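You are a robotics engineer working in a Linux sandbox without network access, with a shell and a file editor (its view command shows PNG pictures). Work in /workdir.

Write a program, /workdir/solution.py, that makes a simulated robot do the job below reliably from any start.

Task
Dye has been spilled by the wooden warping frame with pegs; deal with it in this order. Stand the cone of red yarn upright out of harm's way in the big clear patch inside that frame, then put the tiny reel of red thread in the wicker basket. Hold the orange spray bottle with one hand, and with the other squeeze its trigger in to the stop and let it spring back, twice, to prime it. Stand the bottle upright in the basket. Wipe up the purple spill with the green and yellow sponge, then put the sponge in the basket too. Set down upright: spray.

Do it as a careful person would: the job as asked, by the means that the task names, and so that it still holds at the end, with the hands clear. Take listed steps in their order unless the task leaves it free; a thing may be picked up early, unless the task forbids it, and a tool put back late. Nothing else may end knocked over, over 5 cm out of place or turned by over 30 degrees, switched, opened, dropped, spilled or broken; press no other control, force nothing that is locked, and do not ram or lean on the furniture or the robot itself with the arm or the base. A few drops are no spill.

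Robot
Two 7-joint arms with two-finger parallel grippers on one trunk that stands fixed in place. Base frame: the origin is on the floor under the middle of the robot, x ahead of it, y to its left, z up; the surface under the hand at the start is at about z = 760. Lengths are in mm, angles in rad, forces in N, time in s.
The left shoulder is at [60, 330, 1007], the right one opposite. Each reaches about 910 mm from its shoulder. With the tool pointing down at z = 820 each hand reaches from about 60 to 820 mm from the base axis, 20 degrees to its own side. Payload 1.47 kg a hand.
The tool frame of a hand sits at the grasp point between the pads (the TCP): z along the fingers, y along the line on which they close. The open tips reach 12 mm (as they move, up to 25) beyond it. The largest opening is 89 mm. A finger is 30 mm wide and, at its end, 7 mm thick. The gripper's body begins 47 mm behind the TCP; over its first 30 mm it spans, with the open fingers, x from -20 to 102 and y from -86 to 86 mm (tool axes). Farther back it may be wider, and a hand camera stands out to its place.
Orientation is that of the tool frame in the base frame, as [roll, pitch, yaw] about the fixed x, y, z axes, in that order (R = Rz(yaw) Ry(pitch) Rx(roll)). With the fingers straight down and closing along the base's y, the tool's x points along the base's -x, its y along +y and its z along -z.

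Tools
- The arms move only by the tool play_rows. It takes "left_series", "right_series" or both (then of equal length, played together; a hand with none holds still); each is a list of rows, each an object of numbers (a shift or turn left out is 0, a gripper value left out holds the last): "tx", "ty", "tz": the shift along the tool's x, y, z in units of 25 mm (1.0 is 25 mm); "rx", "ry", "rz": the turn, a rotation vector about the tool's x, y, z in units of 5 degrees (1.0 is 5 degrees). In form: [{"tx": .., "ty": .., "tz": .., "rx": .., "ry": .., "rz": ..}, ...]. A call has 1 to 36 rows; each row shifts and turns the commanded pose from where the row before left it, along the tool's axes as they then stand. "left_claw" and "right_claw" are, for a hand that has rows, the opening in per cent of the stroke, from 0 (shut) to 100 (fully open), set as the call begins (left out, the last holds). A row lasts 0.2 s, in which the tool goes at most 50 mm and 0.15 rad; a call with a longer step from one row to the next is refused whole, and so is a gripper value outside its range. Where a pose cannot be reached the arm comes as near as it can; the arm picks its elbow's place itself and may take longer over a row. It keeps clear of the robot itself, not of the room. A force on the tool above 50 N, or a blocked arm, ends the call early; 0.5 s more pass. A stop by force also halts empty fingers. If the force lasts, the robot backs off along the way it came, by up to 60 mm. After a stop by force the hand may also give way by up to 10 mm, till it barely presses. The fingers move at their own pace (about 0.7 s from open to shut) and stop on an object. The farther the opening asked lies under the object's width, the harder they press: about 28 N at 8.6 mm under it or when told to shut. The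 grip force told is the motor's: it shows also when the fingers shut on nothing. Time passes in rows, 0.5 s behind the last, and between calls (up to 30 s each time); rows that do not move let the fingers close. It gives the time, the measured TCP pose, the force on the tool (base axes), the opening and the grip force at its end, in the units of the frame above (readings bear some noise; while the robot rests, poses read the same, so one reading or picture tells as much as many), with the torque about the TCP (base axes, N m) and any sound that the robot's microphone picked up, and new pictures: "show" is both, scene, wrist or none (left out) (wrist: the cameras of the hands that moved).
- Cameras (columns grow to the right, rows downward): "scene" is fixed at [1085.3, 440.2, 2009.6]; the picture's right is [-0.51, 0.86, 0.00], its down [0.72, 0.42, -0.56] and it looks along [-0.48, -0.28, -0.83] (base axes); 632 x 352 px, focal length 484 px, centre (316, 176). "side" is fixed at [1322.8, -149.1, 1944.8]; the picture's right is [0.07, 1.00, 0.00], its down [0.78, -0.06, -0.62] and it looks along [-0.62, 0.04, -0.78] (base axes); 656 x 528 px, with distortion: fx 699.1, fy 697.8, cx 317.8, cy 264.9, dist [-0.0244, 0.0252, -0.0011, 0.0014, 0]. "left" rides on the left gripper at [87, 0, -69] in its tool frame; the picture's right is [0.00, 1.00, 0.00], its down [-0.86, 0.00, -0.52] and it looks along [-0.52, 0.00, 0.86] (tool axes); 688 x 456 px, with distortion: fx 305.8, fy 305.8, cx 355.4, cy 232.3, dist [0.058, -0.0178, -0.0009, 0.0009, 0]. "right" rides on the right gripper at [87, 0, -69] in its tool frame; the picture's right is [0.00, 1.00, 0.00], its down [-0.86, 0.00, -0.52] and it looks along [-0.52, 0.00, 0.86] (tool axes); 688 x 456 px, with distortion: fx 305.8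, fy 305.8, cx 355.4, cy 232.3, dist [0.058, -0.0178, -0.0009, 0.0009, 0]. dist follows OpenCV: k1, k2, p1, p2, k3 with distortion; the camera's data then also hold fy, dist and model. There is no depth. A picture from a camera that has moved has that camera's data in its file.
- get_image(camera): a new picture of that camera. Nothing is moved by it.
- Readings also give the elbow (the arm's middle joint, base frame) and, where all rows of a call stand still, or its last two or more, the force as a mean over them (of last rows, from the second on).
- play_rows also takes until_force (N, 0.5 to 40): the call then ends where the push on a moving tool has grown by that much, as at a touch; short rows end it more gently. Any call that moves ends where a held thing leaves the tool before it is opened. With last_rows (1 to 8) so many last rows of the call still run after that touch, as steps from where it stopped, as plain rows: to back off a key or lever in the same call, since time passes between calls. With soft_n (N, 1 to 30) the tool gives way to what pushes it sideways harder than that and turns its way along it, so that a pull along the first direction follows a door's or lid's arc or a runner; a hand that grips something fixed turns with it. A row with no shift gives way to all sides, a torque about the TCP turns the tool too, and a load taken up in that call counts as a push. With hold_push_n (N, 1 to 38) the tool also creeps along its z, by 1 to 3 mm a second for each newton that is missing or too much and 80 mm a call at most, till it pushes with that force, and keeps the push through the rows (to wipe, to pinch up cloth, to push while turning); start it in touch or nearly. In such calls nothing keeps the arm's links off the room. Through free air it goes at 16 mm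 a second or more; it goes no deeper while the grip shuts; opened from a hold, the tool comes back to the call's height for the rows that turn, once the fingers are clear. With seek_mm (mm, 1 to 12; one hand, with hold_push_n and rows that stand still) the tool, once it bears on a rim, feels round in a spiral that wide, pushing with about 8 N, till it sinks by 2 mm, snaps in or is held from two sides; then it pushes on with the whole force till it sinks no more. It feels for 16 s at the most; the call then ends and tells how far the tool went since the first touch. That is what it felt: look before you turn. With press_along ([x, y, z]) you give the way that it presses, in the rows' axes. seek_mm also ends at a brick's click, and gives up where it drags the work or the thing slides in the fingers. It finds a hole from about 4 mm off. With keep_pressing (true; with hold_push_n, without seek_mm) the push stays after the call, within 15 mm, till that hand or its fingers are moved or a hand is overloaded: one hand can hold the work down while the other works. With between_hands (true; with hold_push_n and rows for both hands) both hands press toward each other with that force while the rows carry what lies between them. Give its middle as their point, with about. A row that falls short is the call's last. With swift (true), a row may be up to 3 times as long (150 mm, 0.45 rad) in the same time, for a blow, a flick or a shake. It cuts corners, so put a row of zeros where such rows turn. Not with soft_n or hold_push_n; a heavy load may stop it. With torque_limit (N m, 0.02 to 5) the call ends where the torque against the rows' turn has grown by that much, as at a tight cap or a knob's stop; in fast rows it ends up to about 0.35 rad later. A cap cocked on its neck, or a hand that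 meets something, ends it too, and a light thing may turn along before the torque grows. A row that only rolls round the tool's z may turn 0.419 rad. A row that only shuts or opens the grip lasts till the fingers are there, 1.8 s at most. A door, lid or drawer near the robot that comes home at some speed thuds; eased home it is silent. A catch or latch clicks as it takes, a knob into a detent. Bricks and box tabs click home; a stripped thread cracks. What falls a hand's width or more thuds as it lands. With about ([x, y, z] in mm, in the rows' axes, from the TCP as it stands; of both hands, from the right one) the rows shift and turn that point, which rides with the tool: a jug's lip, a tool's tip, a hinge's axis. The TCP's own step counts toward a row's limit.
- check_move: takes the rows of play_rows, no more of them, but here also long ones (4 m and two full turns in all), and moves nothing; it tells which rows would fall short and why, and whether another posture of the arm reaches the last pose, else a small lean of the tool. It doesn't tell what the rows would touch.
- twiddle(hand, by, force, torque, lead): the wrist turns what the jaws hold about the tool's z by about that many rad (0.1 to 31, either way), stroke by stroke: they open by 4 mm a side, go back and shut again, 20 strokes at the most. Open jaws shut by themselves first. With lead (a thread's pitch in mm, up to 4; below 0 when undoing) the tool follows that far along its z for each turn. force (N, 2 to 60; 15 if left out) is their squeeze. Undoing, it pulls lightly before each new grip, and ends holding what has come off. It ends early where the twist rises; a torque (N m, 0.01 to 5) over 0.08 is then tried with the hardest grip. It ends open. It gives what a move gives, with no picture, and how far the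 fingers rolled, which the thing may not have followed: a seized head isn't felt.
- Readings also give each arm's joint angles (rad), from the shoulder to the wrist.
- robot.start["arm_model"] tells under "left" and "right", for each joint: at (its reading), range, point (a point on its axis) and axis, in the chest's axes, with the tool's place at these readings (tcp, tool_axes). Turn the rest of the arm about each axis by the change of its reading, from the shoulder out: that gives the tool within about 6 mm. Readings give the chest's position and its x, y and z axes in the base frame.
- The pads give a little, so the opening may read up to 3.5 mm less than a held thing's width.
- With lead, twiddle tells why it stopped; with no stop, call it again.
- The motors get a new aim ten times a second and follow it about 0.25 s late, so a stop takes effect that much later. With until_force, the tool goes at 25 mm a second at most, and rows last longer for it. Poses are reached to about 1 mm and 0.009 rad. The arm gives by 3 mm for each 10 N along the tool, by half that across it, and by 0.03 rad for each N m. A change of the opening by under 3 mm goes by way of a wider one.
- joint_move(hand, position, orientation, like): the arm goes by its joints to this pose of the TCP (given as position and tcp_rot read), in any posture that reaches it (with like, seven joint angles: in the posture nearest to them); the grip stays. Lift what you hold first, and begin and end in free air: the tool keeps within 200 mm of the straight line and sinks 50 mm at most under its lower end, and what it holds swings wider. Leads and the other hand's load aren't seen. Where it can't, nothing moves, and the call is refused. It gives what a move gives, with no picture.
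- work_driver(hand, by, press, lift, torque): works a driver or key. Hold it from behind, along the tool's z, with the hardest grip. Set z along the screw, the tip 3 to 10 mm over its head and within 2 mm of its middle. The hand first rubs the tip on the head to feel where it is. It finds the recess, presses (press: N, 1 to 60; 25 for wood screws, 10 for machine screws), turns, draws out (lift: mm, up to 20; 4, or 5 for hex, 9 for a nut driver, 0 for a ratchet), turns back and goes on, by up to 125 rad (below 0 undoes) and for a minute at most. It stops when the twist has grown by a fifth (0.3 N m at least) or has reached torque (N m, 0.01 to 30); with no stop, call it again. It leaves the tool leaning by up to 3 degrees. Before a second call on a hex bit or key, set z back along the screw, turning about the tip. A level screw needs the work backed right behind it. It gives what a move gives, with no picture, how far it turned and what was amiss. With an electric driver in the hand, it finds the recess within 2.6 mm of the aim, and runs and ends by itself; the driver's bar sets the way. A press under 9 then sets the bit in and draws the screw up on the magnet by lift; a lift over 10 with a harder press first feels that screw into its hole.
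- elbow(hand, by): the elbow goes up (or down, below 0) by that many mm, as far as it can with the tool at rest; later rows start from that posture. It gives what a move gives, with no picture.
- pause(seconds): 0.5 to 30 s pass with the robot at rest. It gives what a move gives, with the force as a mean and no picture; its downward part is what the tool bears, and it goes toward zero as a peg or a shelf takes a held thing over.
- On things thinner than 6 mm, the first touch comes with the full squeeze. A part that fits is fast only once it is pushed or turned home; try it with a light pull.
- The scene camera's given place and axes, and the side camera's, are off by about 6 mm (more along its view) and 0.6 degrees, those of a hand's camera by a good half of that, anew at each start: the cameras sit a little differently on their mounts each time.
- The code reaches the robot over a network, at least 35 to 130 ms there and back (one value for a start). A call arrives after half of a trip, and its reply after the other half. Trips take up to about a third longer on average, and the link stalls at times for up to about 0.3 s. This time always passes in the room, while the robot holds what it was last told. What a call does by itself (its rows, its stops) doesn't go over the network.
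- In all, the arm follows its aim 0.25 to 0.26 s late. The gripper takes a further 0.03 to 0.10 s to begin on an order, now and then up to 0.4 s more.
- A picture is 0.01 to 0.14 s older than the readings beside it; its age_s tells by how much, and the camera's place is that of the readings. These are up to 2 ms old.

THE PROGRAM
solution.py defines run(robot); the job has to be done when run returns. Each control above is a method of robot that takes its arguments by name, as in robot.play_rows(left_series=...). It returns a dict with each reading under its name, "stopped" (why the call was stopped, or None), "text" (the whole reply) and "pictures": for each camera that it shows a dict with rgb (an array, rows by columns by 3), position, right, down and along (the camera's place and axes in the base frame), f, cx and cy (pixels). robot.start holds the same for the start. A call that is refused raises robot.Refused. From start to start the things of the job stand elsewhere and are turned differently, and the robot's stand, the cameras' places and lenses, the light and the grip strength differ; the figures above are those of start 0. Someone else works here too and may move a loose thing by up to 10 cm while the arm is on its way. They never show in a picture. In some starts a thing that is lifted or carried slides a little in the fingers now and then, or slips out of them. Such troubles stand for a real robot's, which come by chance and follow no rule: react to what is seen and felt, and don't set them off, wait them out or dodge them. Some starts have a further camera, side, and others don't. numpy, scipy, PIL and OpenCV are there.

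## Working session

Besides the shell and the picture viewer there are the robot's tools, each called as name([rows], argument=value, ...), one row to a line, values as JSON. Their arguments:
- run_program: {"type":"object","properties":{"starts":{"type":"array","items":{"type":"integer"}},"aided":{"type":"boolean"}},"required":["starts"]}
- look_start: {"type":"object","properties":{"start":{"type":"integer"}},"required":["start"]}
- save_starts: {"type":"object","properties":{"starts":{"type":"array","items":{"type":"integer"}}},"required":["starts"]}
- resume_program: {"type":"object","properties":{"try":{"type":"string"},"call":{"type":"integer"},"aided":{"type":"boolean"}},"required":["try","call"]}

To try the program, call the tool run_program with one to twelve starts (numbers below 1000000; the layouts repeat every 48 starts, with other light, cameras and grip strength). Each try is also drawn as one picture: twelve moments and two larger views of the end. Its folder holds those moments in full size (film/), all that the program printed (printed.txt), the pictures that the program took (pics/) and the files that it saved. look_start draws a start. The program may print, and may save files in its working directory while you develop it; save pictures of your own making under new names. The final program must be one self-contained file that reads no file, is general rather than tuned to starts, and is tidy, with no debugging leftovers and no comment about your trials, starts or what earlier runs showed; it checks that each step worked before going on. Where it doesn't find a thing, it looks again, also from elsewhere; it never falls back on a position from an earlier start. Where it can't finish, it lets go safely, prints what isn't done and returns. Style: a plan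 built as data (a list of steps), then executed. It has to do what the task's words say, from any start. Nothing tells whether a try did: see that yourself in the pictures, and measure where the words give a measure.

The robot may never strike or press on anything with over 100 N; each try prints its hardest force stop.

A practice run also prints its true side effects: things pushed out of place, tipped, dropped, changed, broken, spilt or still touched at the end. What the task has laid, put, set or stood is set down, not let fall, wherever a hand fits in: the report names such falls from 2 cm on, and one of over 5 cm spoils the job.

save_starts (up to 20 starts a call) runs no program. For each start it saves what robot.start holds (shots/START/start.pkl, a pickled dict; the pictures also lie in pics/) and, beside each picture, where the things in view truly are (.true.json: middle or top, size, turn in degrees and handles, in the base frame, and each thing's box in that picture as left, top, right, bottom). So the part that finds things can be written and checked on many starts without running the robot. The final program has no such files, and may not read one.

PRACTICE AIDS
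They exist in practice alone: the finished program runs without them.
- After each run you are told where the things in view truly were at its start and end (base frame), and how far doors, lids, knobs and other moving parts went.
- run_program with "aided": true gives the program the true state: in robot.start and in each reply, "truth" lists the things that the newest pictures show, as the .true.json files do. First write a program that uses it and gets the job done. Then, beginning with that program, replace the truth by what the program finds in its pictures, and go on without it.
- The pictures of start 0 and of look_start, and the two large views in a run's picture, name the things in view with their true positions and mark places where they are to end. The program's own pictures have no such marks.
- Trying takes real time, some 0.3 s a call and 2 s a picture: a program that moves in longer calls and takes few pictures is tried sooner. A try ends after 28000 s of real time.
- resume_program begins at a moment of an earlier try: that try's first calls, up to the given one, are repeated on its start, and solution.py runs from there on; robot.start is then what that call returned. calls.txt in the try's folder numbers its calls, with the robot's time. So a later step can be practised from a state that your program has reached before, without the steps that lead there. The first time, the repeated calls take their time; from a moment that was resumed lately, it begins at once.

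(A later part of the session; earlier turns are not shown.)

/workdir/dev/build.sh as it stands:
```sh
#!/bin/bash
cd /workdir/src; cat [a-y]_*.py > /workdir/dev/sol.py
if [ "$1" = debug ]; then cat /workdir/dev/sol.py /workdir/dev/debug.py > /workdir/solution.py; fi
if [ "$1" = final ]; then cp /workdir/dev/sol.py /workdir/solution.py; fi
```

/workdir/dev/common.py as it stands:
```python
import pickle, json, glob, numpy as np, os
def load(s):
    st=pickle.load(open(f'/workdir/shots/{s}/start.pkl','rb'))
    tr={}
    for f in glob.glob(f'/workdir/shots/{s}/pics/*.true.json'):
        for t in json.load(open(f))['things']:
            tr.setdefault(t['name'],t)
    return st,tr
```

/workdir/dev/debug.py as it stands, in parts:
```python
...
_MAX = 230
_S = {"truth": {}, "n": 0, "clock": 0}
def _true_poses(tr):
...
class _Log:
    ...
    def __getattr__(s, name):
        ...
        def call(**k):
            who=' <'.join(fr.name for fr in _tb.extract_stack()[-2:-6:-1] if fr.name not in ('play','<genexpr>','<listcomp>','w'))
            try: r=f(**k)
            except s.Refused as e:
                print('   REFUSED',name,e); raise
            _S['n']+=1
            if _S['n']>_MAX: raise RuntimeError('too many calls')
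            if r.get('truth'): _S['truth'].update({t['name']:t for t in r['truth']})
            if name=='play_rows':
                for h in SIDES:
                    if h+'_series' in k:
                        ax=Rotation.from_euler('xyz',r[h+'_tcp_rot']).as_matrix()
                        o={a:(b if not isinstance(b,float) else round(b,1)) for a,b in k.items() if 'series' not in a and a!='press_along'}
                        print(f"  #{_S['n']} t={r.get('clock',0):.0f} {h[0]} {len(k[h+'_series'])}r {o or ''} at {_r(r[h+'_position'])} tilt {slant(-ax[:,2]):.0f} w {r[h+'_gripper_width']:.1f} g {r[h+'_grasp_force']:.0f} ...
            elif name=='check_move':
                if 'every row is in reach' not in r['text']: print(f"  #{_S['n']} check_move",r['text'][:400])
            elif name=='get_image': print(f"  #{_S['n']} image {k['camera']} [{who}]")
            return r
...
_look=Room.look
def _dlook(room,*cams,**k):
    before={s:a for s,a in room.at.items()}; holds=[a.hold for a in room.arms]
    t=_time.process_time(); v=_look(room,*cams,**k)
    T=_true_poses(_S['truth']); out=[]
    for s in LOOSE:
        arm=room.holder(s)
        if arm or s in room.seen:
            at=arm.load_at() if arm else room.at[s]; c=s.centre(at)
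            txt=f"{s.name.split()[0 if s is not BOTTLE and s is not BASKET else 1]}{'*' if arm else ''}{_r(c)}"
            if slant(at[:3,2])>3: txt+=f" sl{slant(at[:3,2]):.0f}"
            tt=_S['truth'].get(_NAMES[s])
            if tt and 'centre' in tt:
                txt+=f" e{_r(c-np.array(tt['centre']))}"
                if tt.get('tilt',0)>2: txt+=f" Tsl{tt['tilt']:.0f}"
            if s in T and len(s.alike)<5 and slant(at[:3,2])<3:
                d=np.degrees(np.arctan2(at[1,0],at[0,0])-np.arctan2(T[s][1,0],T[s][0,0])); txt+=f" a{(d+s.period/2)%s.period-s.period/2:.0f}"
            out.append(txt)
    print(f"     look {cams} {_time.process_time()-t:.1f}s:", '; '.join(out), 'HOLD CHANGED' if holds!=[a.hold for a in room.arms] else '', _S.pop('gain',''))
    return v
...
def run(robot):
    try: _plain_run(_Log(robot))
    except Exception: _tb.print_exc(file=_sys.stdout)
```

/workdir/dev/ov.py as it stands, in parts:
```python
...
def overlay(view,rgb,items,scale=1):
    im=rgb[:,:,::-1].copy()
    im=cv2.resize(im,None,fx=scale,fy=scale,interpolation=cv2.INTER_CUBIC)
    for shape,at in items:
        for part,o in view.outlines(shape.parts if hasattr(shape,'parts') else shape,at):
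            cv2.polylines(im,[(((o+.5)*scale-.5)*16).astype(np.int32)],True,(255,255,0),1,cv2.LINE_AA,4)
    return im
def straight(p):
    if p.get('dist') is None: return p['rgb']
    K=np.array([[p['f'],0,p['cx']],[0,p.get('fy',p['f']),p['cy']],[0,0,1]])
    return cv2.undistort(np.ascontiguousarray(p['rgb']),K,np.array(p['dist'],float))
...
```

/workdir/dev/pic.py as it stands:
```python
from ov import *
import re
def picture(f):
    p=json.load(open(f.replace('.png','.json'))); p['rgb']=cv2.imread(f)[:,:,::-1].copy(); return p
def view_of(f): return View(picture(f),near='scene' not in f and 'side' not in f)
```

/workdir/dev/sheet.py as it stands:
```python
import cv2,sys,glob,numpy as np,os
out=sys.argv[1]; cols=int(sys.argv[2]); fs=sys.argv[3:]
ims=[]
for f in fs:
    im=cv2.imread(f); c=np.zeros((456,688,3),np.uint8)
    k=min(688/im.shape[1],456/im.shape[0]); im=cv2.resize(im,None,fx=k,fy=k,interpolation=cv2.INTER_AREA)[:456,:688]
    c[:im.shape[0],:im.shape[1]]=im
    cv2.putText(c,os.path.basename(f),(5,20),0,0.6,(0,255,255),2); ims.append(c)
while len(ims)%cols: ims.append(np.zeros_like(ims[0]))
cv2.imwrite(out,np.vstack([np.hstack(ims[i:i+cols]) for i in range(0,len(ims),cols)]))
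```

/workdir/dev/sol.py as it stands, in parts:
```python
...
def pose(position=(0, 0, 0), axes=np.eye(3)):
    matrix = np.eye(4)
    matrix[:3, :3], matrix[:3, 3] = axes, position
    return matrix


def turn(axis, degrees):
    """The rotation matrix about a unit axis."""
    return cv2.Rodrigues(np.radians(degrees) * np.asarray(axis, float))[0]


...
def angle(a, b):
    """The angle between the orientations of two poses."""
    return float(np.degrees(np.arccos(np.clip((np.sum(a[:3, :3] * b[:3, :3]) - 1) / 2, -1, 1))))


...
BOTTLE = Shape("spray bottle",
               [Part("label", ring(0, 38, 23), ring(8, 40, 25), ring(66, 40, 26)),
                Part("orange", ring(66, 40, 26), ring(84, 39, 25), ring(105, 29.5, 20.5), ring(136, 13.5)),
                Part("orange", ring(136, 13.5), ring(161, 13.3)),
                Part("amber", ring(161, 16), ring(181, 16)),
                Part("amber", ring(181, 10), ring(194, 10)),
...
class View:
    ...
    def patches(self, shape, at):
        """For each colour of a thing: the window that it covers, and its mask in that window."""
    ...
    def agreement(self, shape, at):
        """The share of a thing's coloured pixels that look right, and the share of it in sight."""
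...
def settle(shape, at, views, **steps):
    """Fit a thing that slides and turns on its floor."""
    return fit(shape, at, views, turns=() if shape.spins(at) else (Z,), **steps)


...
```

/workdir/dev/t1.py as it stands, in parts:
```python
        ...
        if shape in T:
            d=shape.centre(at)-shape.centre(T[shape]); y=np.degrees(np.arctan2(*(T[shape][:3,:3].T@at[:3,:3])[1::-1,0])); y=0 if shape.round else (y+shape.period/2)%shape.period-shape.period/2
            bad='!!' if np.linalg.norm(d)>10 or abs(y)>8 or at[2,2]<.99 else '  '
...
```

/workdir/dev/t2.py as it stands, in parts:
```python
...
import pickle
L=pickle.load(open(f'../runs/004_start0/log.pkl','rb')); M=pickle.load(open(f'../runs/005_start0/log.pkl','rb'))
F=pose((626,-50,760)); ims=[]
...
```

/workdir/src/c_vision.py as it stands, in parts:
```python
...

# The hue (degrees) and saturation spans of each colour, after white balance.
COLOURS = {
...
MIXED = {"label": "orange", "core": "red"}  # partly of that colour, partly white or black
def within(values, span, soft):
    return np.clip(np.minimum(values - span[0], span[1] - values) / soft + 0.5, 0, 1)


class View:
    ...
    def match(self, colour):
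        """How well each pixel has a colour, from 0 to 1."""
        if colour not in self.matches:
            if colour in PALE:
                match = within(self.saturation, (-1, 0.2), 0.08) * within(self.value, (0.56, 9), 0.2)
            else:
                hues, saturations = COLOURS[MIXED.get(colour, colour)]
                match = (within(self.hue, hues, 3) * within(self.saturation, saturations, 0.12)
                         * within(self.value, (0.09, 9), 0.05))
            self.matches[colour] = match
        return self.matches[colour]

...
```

```bash
cd /workdir/dev; R=../runs; python3 sheet.py s1.png 3 $R/012_start1/pics/{106_left,100_right}.png $R/012_start2/pics/076_right.png $R/012_start4/pics/074_right.png $R/012_start6/pics/{075_right,086_right,128_right}.png $R/012_start7/pics/{159_left,079_left}.png
```

```text
(no output)
```

View /workdir/dev/s1.png

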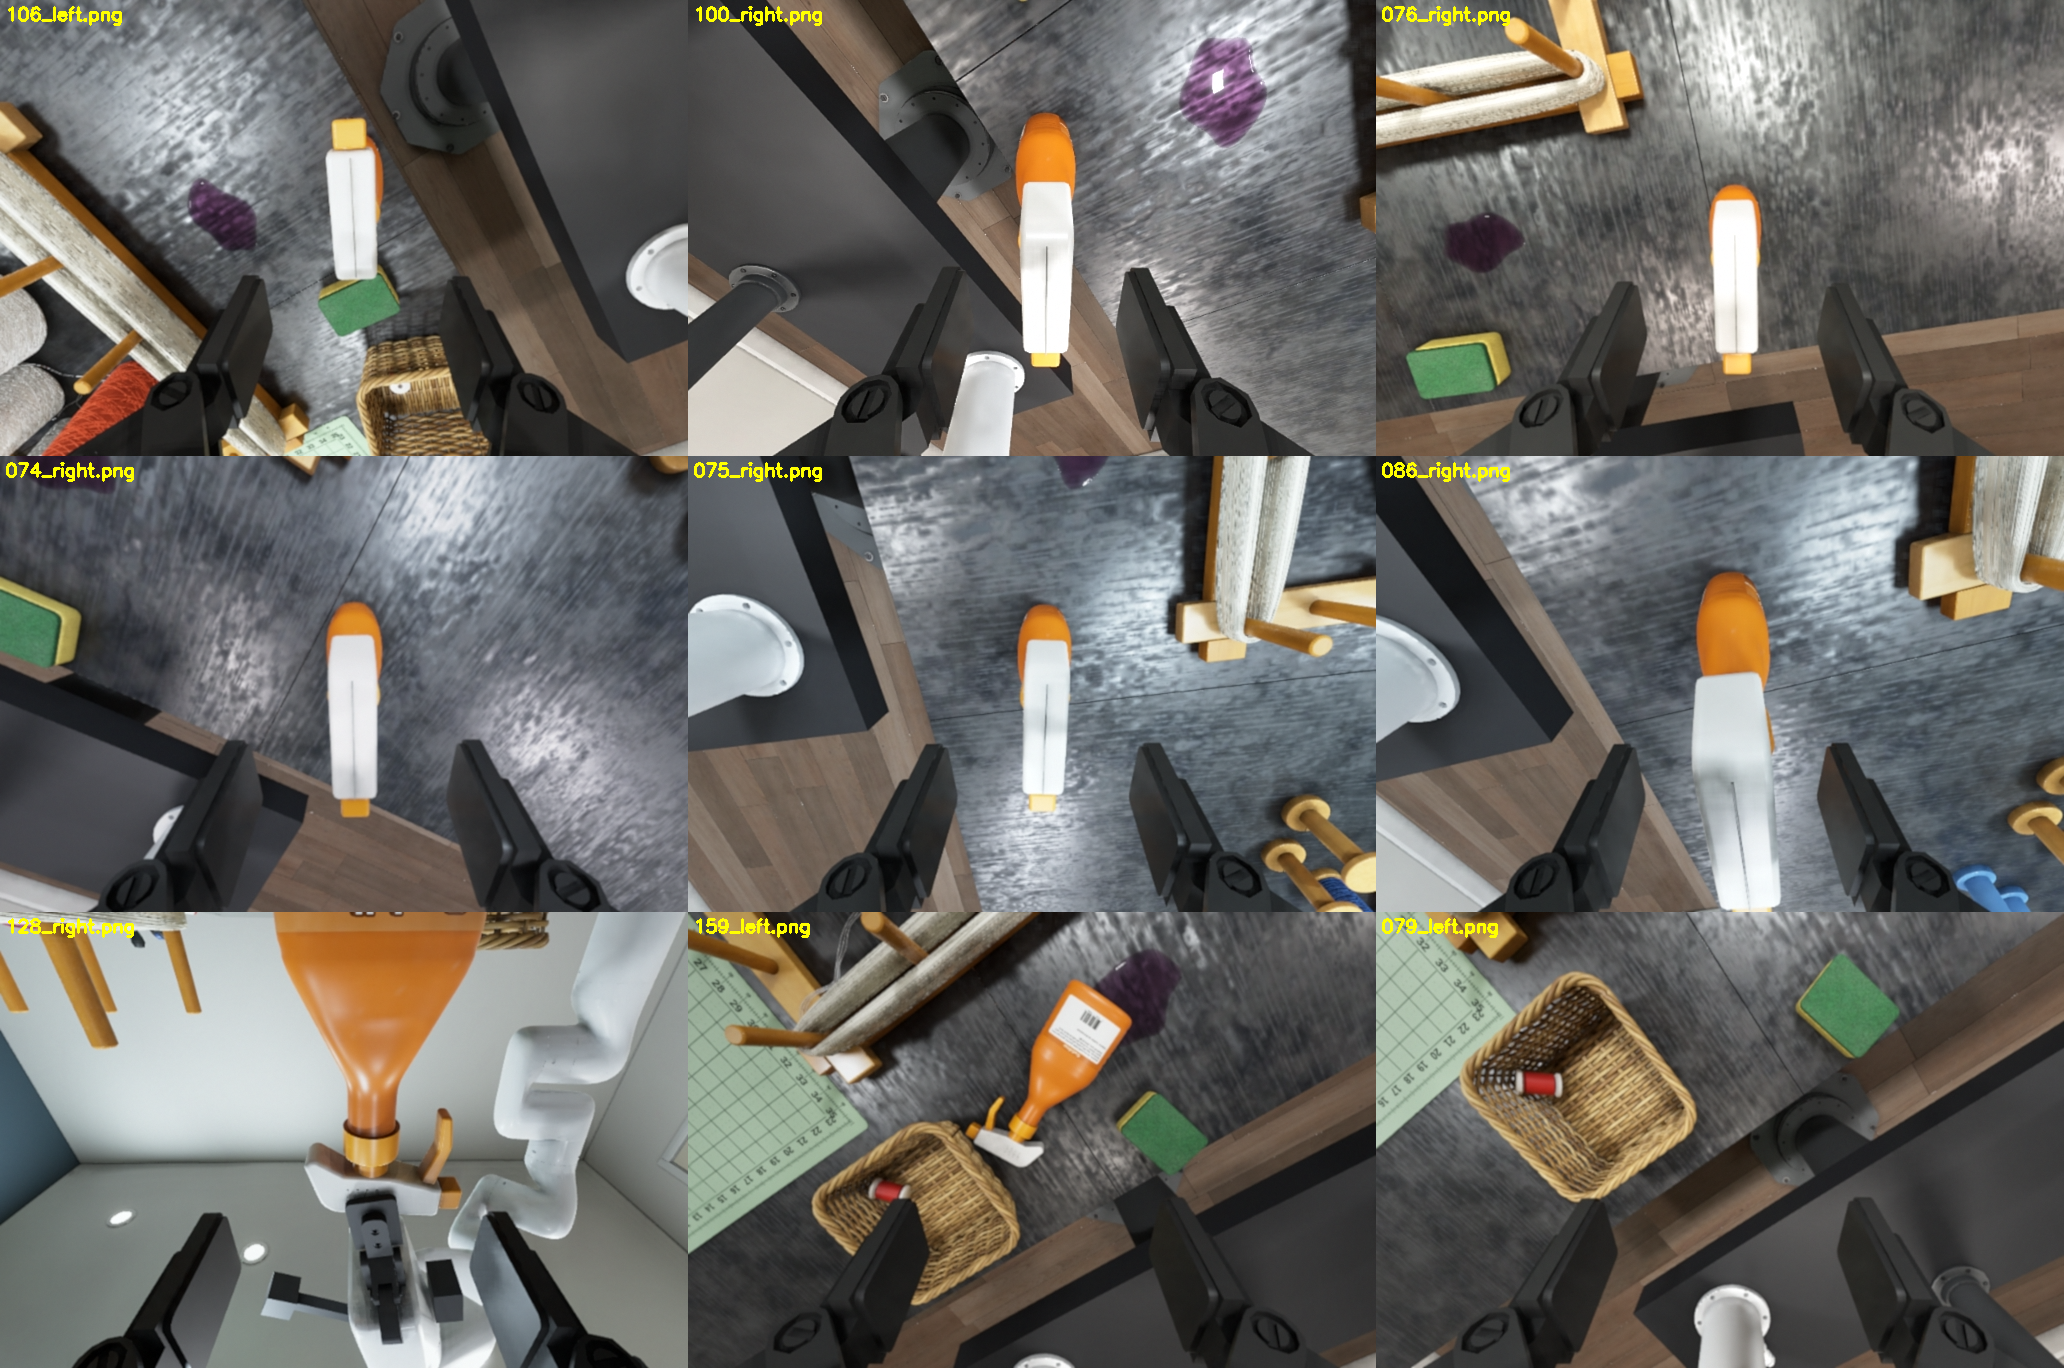

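```bash
cd /workdir/dev; cat > t7.py <<'E'
from pic import *
def B(x,y,yaw,z=872): 
    ax=turn(Z,yaw+180); return pose(np.array([x,y,z])-ax@BOTTLE.middle,ax)
cases=[('012_start1/pics/106_left',B(348,-27,60)),('012_start1/pics/100_right',B(348,-27,60)),('012_start2/pics/076_right',B(494,-426,-10)),('012_start4/pics/074_right',B(455,-392,30)),('012_start6/pics/075_right',B(425,-367,81)),('012_start6/pics/086_right',B(425,-367,81)),('011_start0/pics/077_right',B(323,-446,180)),('011_start0/pics/082_right',B(323,-446,180))]
ims=[]
for f,T in cases:
    f='../runs/'+f+'.png'; p=picture(f); v=view_of(f); at,sc=settle(BOTTLE,T,[v],step=4)
    fl,sf=settle(BOTTLE,T@pose(axes=turn(Z,180)),[v],step=8)
    print(f[-26:],(at-T)[:3,3].round(),round(angle(at,T)),round(sc),np.round(v.agreement(BOTTLE,at),2),'flip',round(sf),np.round(v.agreement(BOTTLE,fl),2))
    for c,w,m in v.patches(BOTTLE,at):
        if c in('amber','orange','white'): print('    ',c,m.sum(),np.percentile(v.hue[w][m],[10,50,90]).round(),np.percentile(v.saturation[w][m],[10,50,90]).round(2),np.percentile(v.value[w][m],[10,50,90]).round(2))
    k=2; im=overlay(v,straight(p),[(BOTTLE,at)],k)[100:912,560:850]; ims.append(im)
cv2.imwrite('s1.png',np.hstack(ims))
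E
python3 t7.py; python3 -c "
from common import *
st,tr=load(5); print(tr['stain remover spray']); print(tr['sponge']); print(tr['small yarn cone'])"
```

```text
2_start1/pics/106_left.png [0. 1. 0.] 1 2866 [0.41 1.  ] flip 2356 [0.22 1.  ]
     amber 1011 [35. 45. 46.] [0.47 0.51 0.62] [0.73 0.95 0.96]
     orange 131 [24. 25. 26.] [0.71 0.76 0.8 ] [0.67 0.74 0.75]
     white 6823 [ 30. 182. 226.] [0.   0.01 0.26] [0.66 0.94 0.96]
_start1/pics/100_right.png [3. 5. 0.] 1 4801 [0.4 1. ] flip 5738 [0.95 1.  ]
     amber 314 [ 49.  53. 181.] [0.01 0.29 0.55] [0.96 1.   1.01]
     orange 2481 [27. 31. 33.] [0.82 0.86 0.87] [0.84 0.95 0.98]
     white 8267 [ 52. 127. 197.] [0.01 0.01 0.02] [0.89 0.96 1.01]
_start2/pics/076_right.png [0. 0. 0.] 0 3274 [0.39 1.  ] flip 3036 [0.46 1.  ]
     amber 577 [35. 40. 45.] [0.49 0.53 0.61] [0.74 0.98 0.99]
     orange 318 [24. 28. 33.] [0.46 0.72 0.86] [0.64 0.85 0.94]
     white 7184 [-20. 227. 235.] [0.01 0.03 0.1 ] [0.87 1.   1.03]
_start4/pics/074_right.png [-2.  0.  0.] 0 3828 [0.35 1.  ] flip 3845 [0.88 1.  ]
     amber 440 [32. 37. 38.] [0.4  0.8  0.83] [0.77 0.84 0.86]
     orange 1115 [27. 32. 34.] [0.44 0.83 0.85] [0.84 0.9  0.91]
     white 7329 [39. 42. 45.] [0.07 0.08 0.08] [0.84 0.94 0.98]
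_start6/pics/075_right.png [-1. -1.  0.] 1 3579 [0.43 1.  ] flip 3939 [0.89 1.  ]
     amber 424 [37. 39. 41.] [0.25 0.32 0.41] [0.93 1.04 1.05]
     orange 1119 [25. 30. 33.] [0.7  0.85 0.87] [0.78 0.89 0.95]
     white 7151 [30. 33. 38.] [0.06 0.07 0.1 ] [0.85 0.95 1.02]
_start6/pics/086_right.png [-1. -6.  0.] 1 10808 [0.61 0.99] flip 10866 [0.88 1.  ]
     amber 317 [25. 29. 34.] [0.1  0.21 0.55] [0.01 0.2  0.73]
     orange 4749 [28. 30. 32.] [0.81 0.84 0.87] [0.82 0.89 0.93]
     white 16959 [27. 34. 44.] [0.04 0.06 0.08] [0.67 0.88 1.  ]
_start0/pics/077_right.png [3. 0. 0.] 1 4246 [0.77 1.  ] flip 2090 [0.35 1.  ]
     amber 1533 [32. 44. 47.] [0.6  0.7  0.89] [0.76 0.84 0.85]
     orange 427 [26. 30. 32.] [0.7  0.86 0.88] [0.61 0.74 0.78]
     white 6386 [ 38. 187. 195.] [0.03 0.05 0.16] [0.71 0.87 0.9 ]
_start0/pics/082_right.png [ 3. -0.  0.] 1 9219 [0.77 1.  ] flip 3542 [0.24 1.  ]
     amber 5424 [31. 37. 44.] [0.7  0.87 0.93] [0.58 0.72 0.83]
     orange 1985 [29. 32. 34.] [0.86 0.89 0.89] [0.72 0.79 0.81]
     white 13916 [ 32.  96. 177.] [0.02 0.03 0.23] [0.45 0.68 0.83]
{'name': 'stain remover spray', 'centre': [259.0, -203.0, 782.0], 'size': [99.0, 52.0, 225.0], 'yaw': -38.0, 'tilt': 95, 'foot_top_z': [744.0, 820.0], 'box': [102, 307, 238, 363]}
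{'name': 'sponge', 'centre': [288.0, 58.0, 776.0], 'corners': [[334.0, 30.0, 763.0], [331.0, 90.0, 763.0], [242.0, 86.0, 789.0], [245.0, 26.0, 763.0]], 'top_z': 792.0, 'box': [291, 279, 345, 329]}
{'name': 'small yarn cone', 'centre': [464.0, 99.0, 847.0], 'size': [82.0, 82.0, 174.0], 'yaw': 164.0, 'tilt': 0, 'foot_top_z': [760.0, 934.0], 'box': [361, 269, 415, 381]}
```

View /workdir/dev/s1.png

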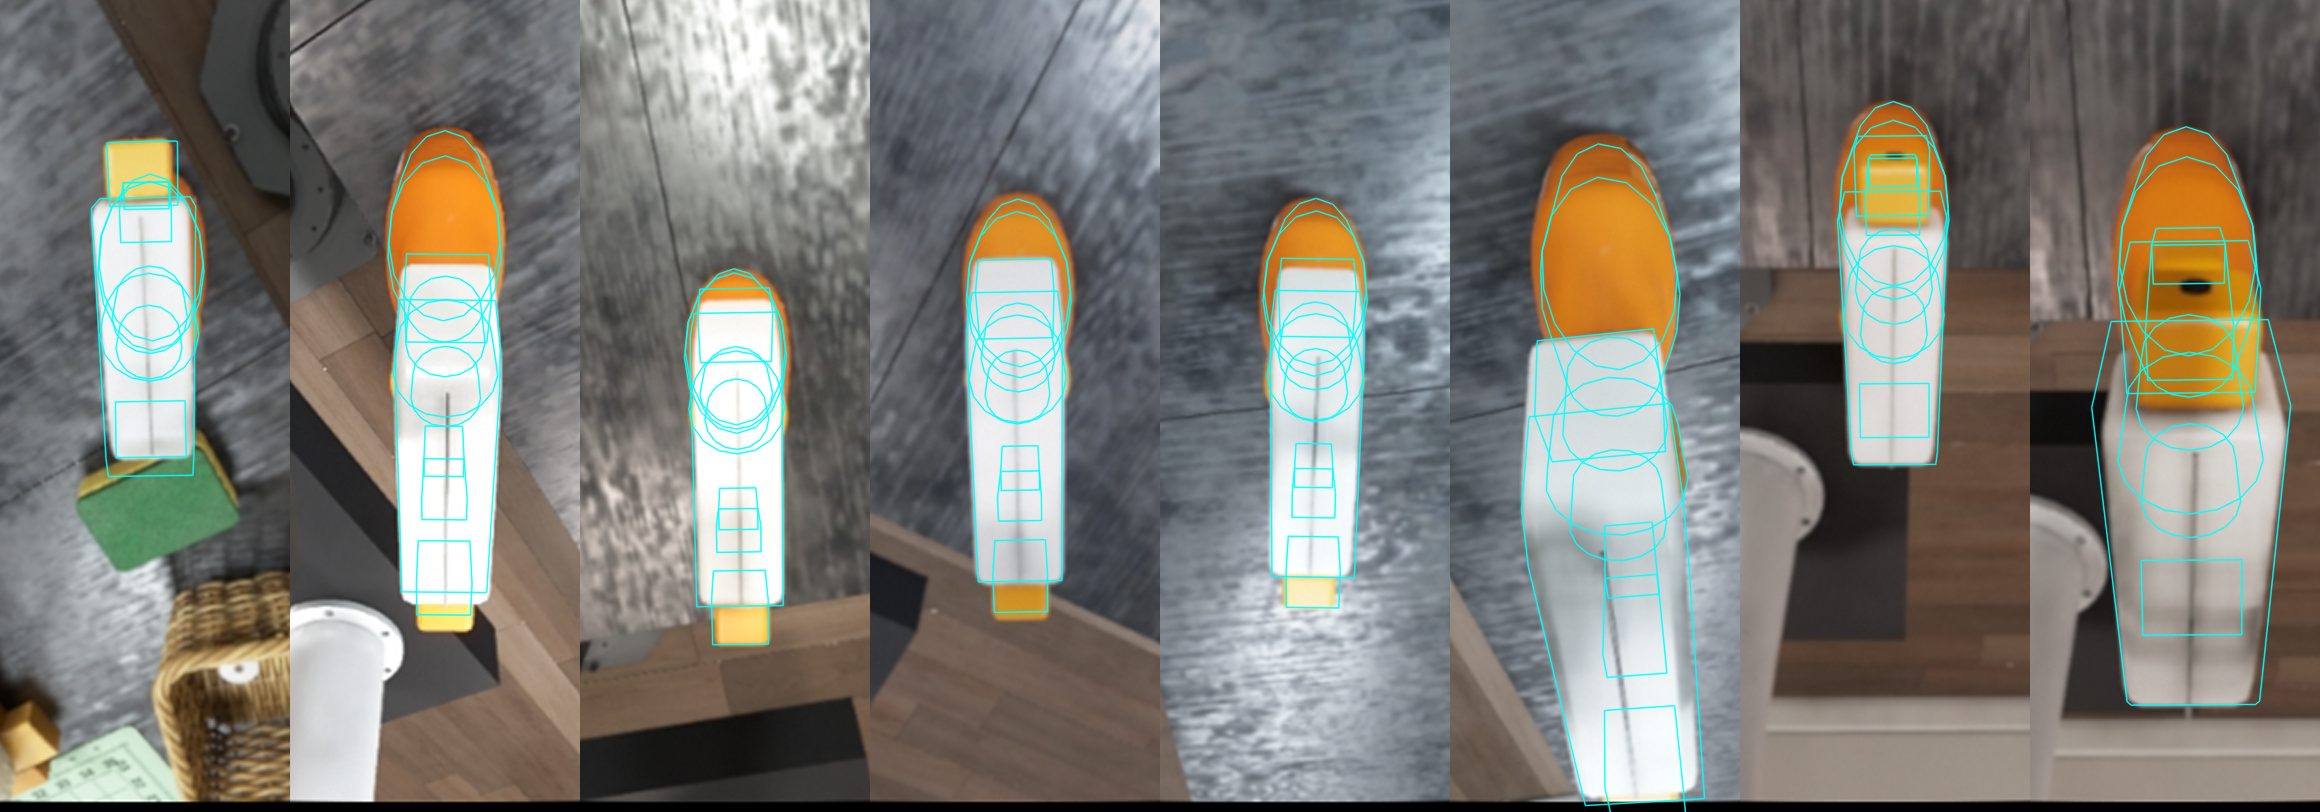

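```bash
cd /workdir; python3 - <<'E'
p='src/c_vision.py'; s=open(p).read()
old=s[s.index("# The hue (degrees)"):s.index("PALE =")]
new='''# Each colour after white balance, as (hues in degrees, saturations, least brightness), in shade and in light.
COLOURS = {
    "red": [((6.5, 17), (0.5, 1.1), 0.09)],
    "crimson": [((-16, 6.5), (0.42, 1.1), 0.09)],
    "orange": [((18, 31), (0.66, 1.1), 0.09), ((18, 36), (0.74, 1.1), 0.6)],
    "amber": [((24, 49), (0.55, 1.1), 0.09), ((33, 62), (0.24, 1.1), 0.88)],
    "wicker": [((27.5, 44), (0.25, 0.78), 0.09)],
    "wood": [((27, 46), (0.4, 1.1), 0.09)],
    "yellow": [((42, 65), (0.33, 1.1), 0.09)],
    "green": [((112, 158), (0.26, 0.8), 0.09)],
    "purple": [((-88, -28), (0.2, 1.1), 0.09)],
}
'''
s=s.replace(old,new)
old=s[s.index("                hues, saturations = COLOURS"):s.index("            self.matches[colour] = match")]
new='''                match = np.max([within(self.hue, hues, 3) * within(self.saturation, saturations, 0.12)
                                * within(self.value, (least, 9), 0.05)
                                for hues, saturations, least in COLOURS[MIXED.get(colour, colour)]], axis=0)
'''
s=s.replace(old,new)
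open(p,'w').write(s)
p='dev/debug.py'; s=open(p).read()
s=s.replace("    t=_time.process_time(); v=_look(room,*cams,**k)\n","""    rec=dict(cams=cams,start=bool(k),first=_S['pics'],before={s.name:a for s,a in before.items()},arms=[(a.at,a.width,a.elbow,a.hold and (a.hold.shape.name,a.hold.shape.grips.index(a.hold.grip),a.hold.tool)) for a in room.arms])
    t=_time.process_time(); v=_look(room,*cams,**k)
    rec['truth']=dict(_S['truth']); rec['fresh']=set(_S.pop('fresh',())); rec['n']=_S['n']; _S['looks'].append(rec)
""")
s=s.replace('_S = {"truth": {}, "n": 0, "clock": 0}','_S = {"truth": {}, "n": 0, "clock": 0, "pics": 0, "looks": []}')
s=s.replace("            if r.get('truth'): _S['truth'].update({t['name']:t for t in r['truth']})\n","            if r.get('truth'): _S['truth'].update({t['name']:t for t in r['truth']}); _S['fresh']=list(_S.get('fresh',[]))+[t['name'] for t in r['truth']]\n            _S['pics']+=name=='get_image'\n")
s=s.replace("    except Exception: _tb.print_exc(file=_sys.stdout)\n","""    except Exception as e: print('CRASH',repr(e),' <'.join(f'{fr.name}:{fr.lineno}' for fr in _tb.extract_tb(e.__traceback__)[::-1]))
    import pickle; pickle.dump(_S['looks'],open('looks.pkl','wb'))
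    print('.\\n'*400)
""")
open(p,'w').write(s)
E
dev/build.sh debug; cd dev; python3 t7.py | grep flip; sed -i 's/shape.round/len(shape.alike)>5/' t1.py; python3 t1.py 0 30 | cut -c1-200 | grep '!!'
```

```text
2_start1/pics/106_left.png [0. 1. 0.] 1 3669 [0.91 1.  ] flip 2356 [0.22 1.  ]
_start1/pics/100_right.png [2. 2. 0.] 1 7019 [0.92 1.  ] flip 5815 [0.87 1.  ]
_start2/pics/076_right.png [ 0. -0.  0.] 0 3781 [0.81 1.  ] flip 3030 [0.46 1.  ]
_start4/pics/074_right.png [-2.  0.  0.] 0 4801 [0.78 1.  ] flip 3947 [0.86 1.  ]
_start6/pics/075_right.png [-1. -1.  0.] 0 4693 [0.91 1.  ] flip 3947 [0.89 1.  ]
_start6/pics/086_right.png [-1. -6.  0.] 1 13027 [0.94 0.99] flip 10559 [0.79 1.  ]
_start0/pics/077_right.png [1. 0. 0.] 1 4803 [0.93 1.  ] flip 2636 [0.55 1.  ]
_start0/pics/082_right.png [ 1. -0.  0.] 0 11533 [0.96 1.  ] flip 6414 [0.68 1.  ]
 0 | cone    3   -2    0 q0.87 0.2s  | spra  -15   -6 -169 q0.43 2.0s!!| wick    4   -2   -0 q0.98 0.3s  | spon    4   -3    0 q0.90 0.4s  | reel   11   -9    0 q0.51 0.2s!!
 1 | cone   -2    3    0 q0.86 0.2s  | spra   -9   -6    3 q0.97 1.8s!!| wick   -1    0   -1 q0.89 0.5s  | spon   -4    3    0 q0.92 0.4s  | reel   -6    1    0 q0.42 0.3s  
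 3 | cone    5   -1    0 q0.81 0.3s  | spra    3  -13   -1 q0.94 2.3s!!| wick    1    3    0 q0.99 0.5s  | spon   -1    2    2 q0.94 0.3s  | reel   -1    3    0 q0.73 0.2s  
 5 | cone   -1    3    0 q0.89 0.2s  | spra   -3    0   -2 q0.73 2.0s!!| wick   -2    3    0 q0.99 0.3s  | spon   -1    0    2 q0.94 0.4s  | reel   -0   -0    0 q0.79 0.2s  
13 | cone   -0    1    0 q0.89 0.4s  | spra   -2    2    0 q0.89 3.4s  | wick   -4    0   -1 q0.98 0.6s  | spon   -2    0   -0 q0.96 0.8s  | reel  -26  -16    0 q0.71 0.4s!!
25 | cone    2    3    0 q0.91 0.3s  | spra    3  -13    7 q0.94 2.2s!!| wick    0    1   -0 q0.97 0.6s  | spon   -2   -1    1 q0.97 0.6s  | reel    2    3    0 q0.68 0.4s  
26 | cone    0   -2    0 q0.88 0.4s  | spra    7   18 -173 q0.75 2.7s!!| wick    2   -4   -0 q0.99 0.6s  | spon    2   -2    1 q0.95 0.7s  | reel   -1   -3    0 q0.88 0.3s  
```

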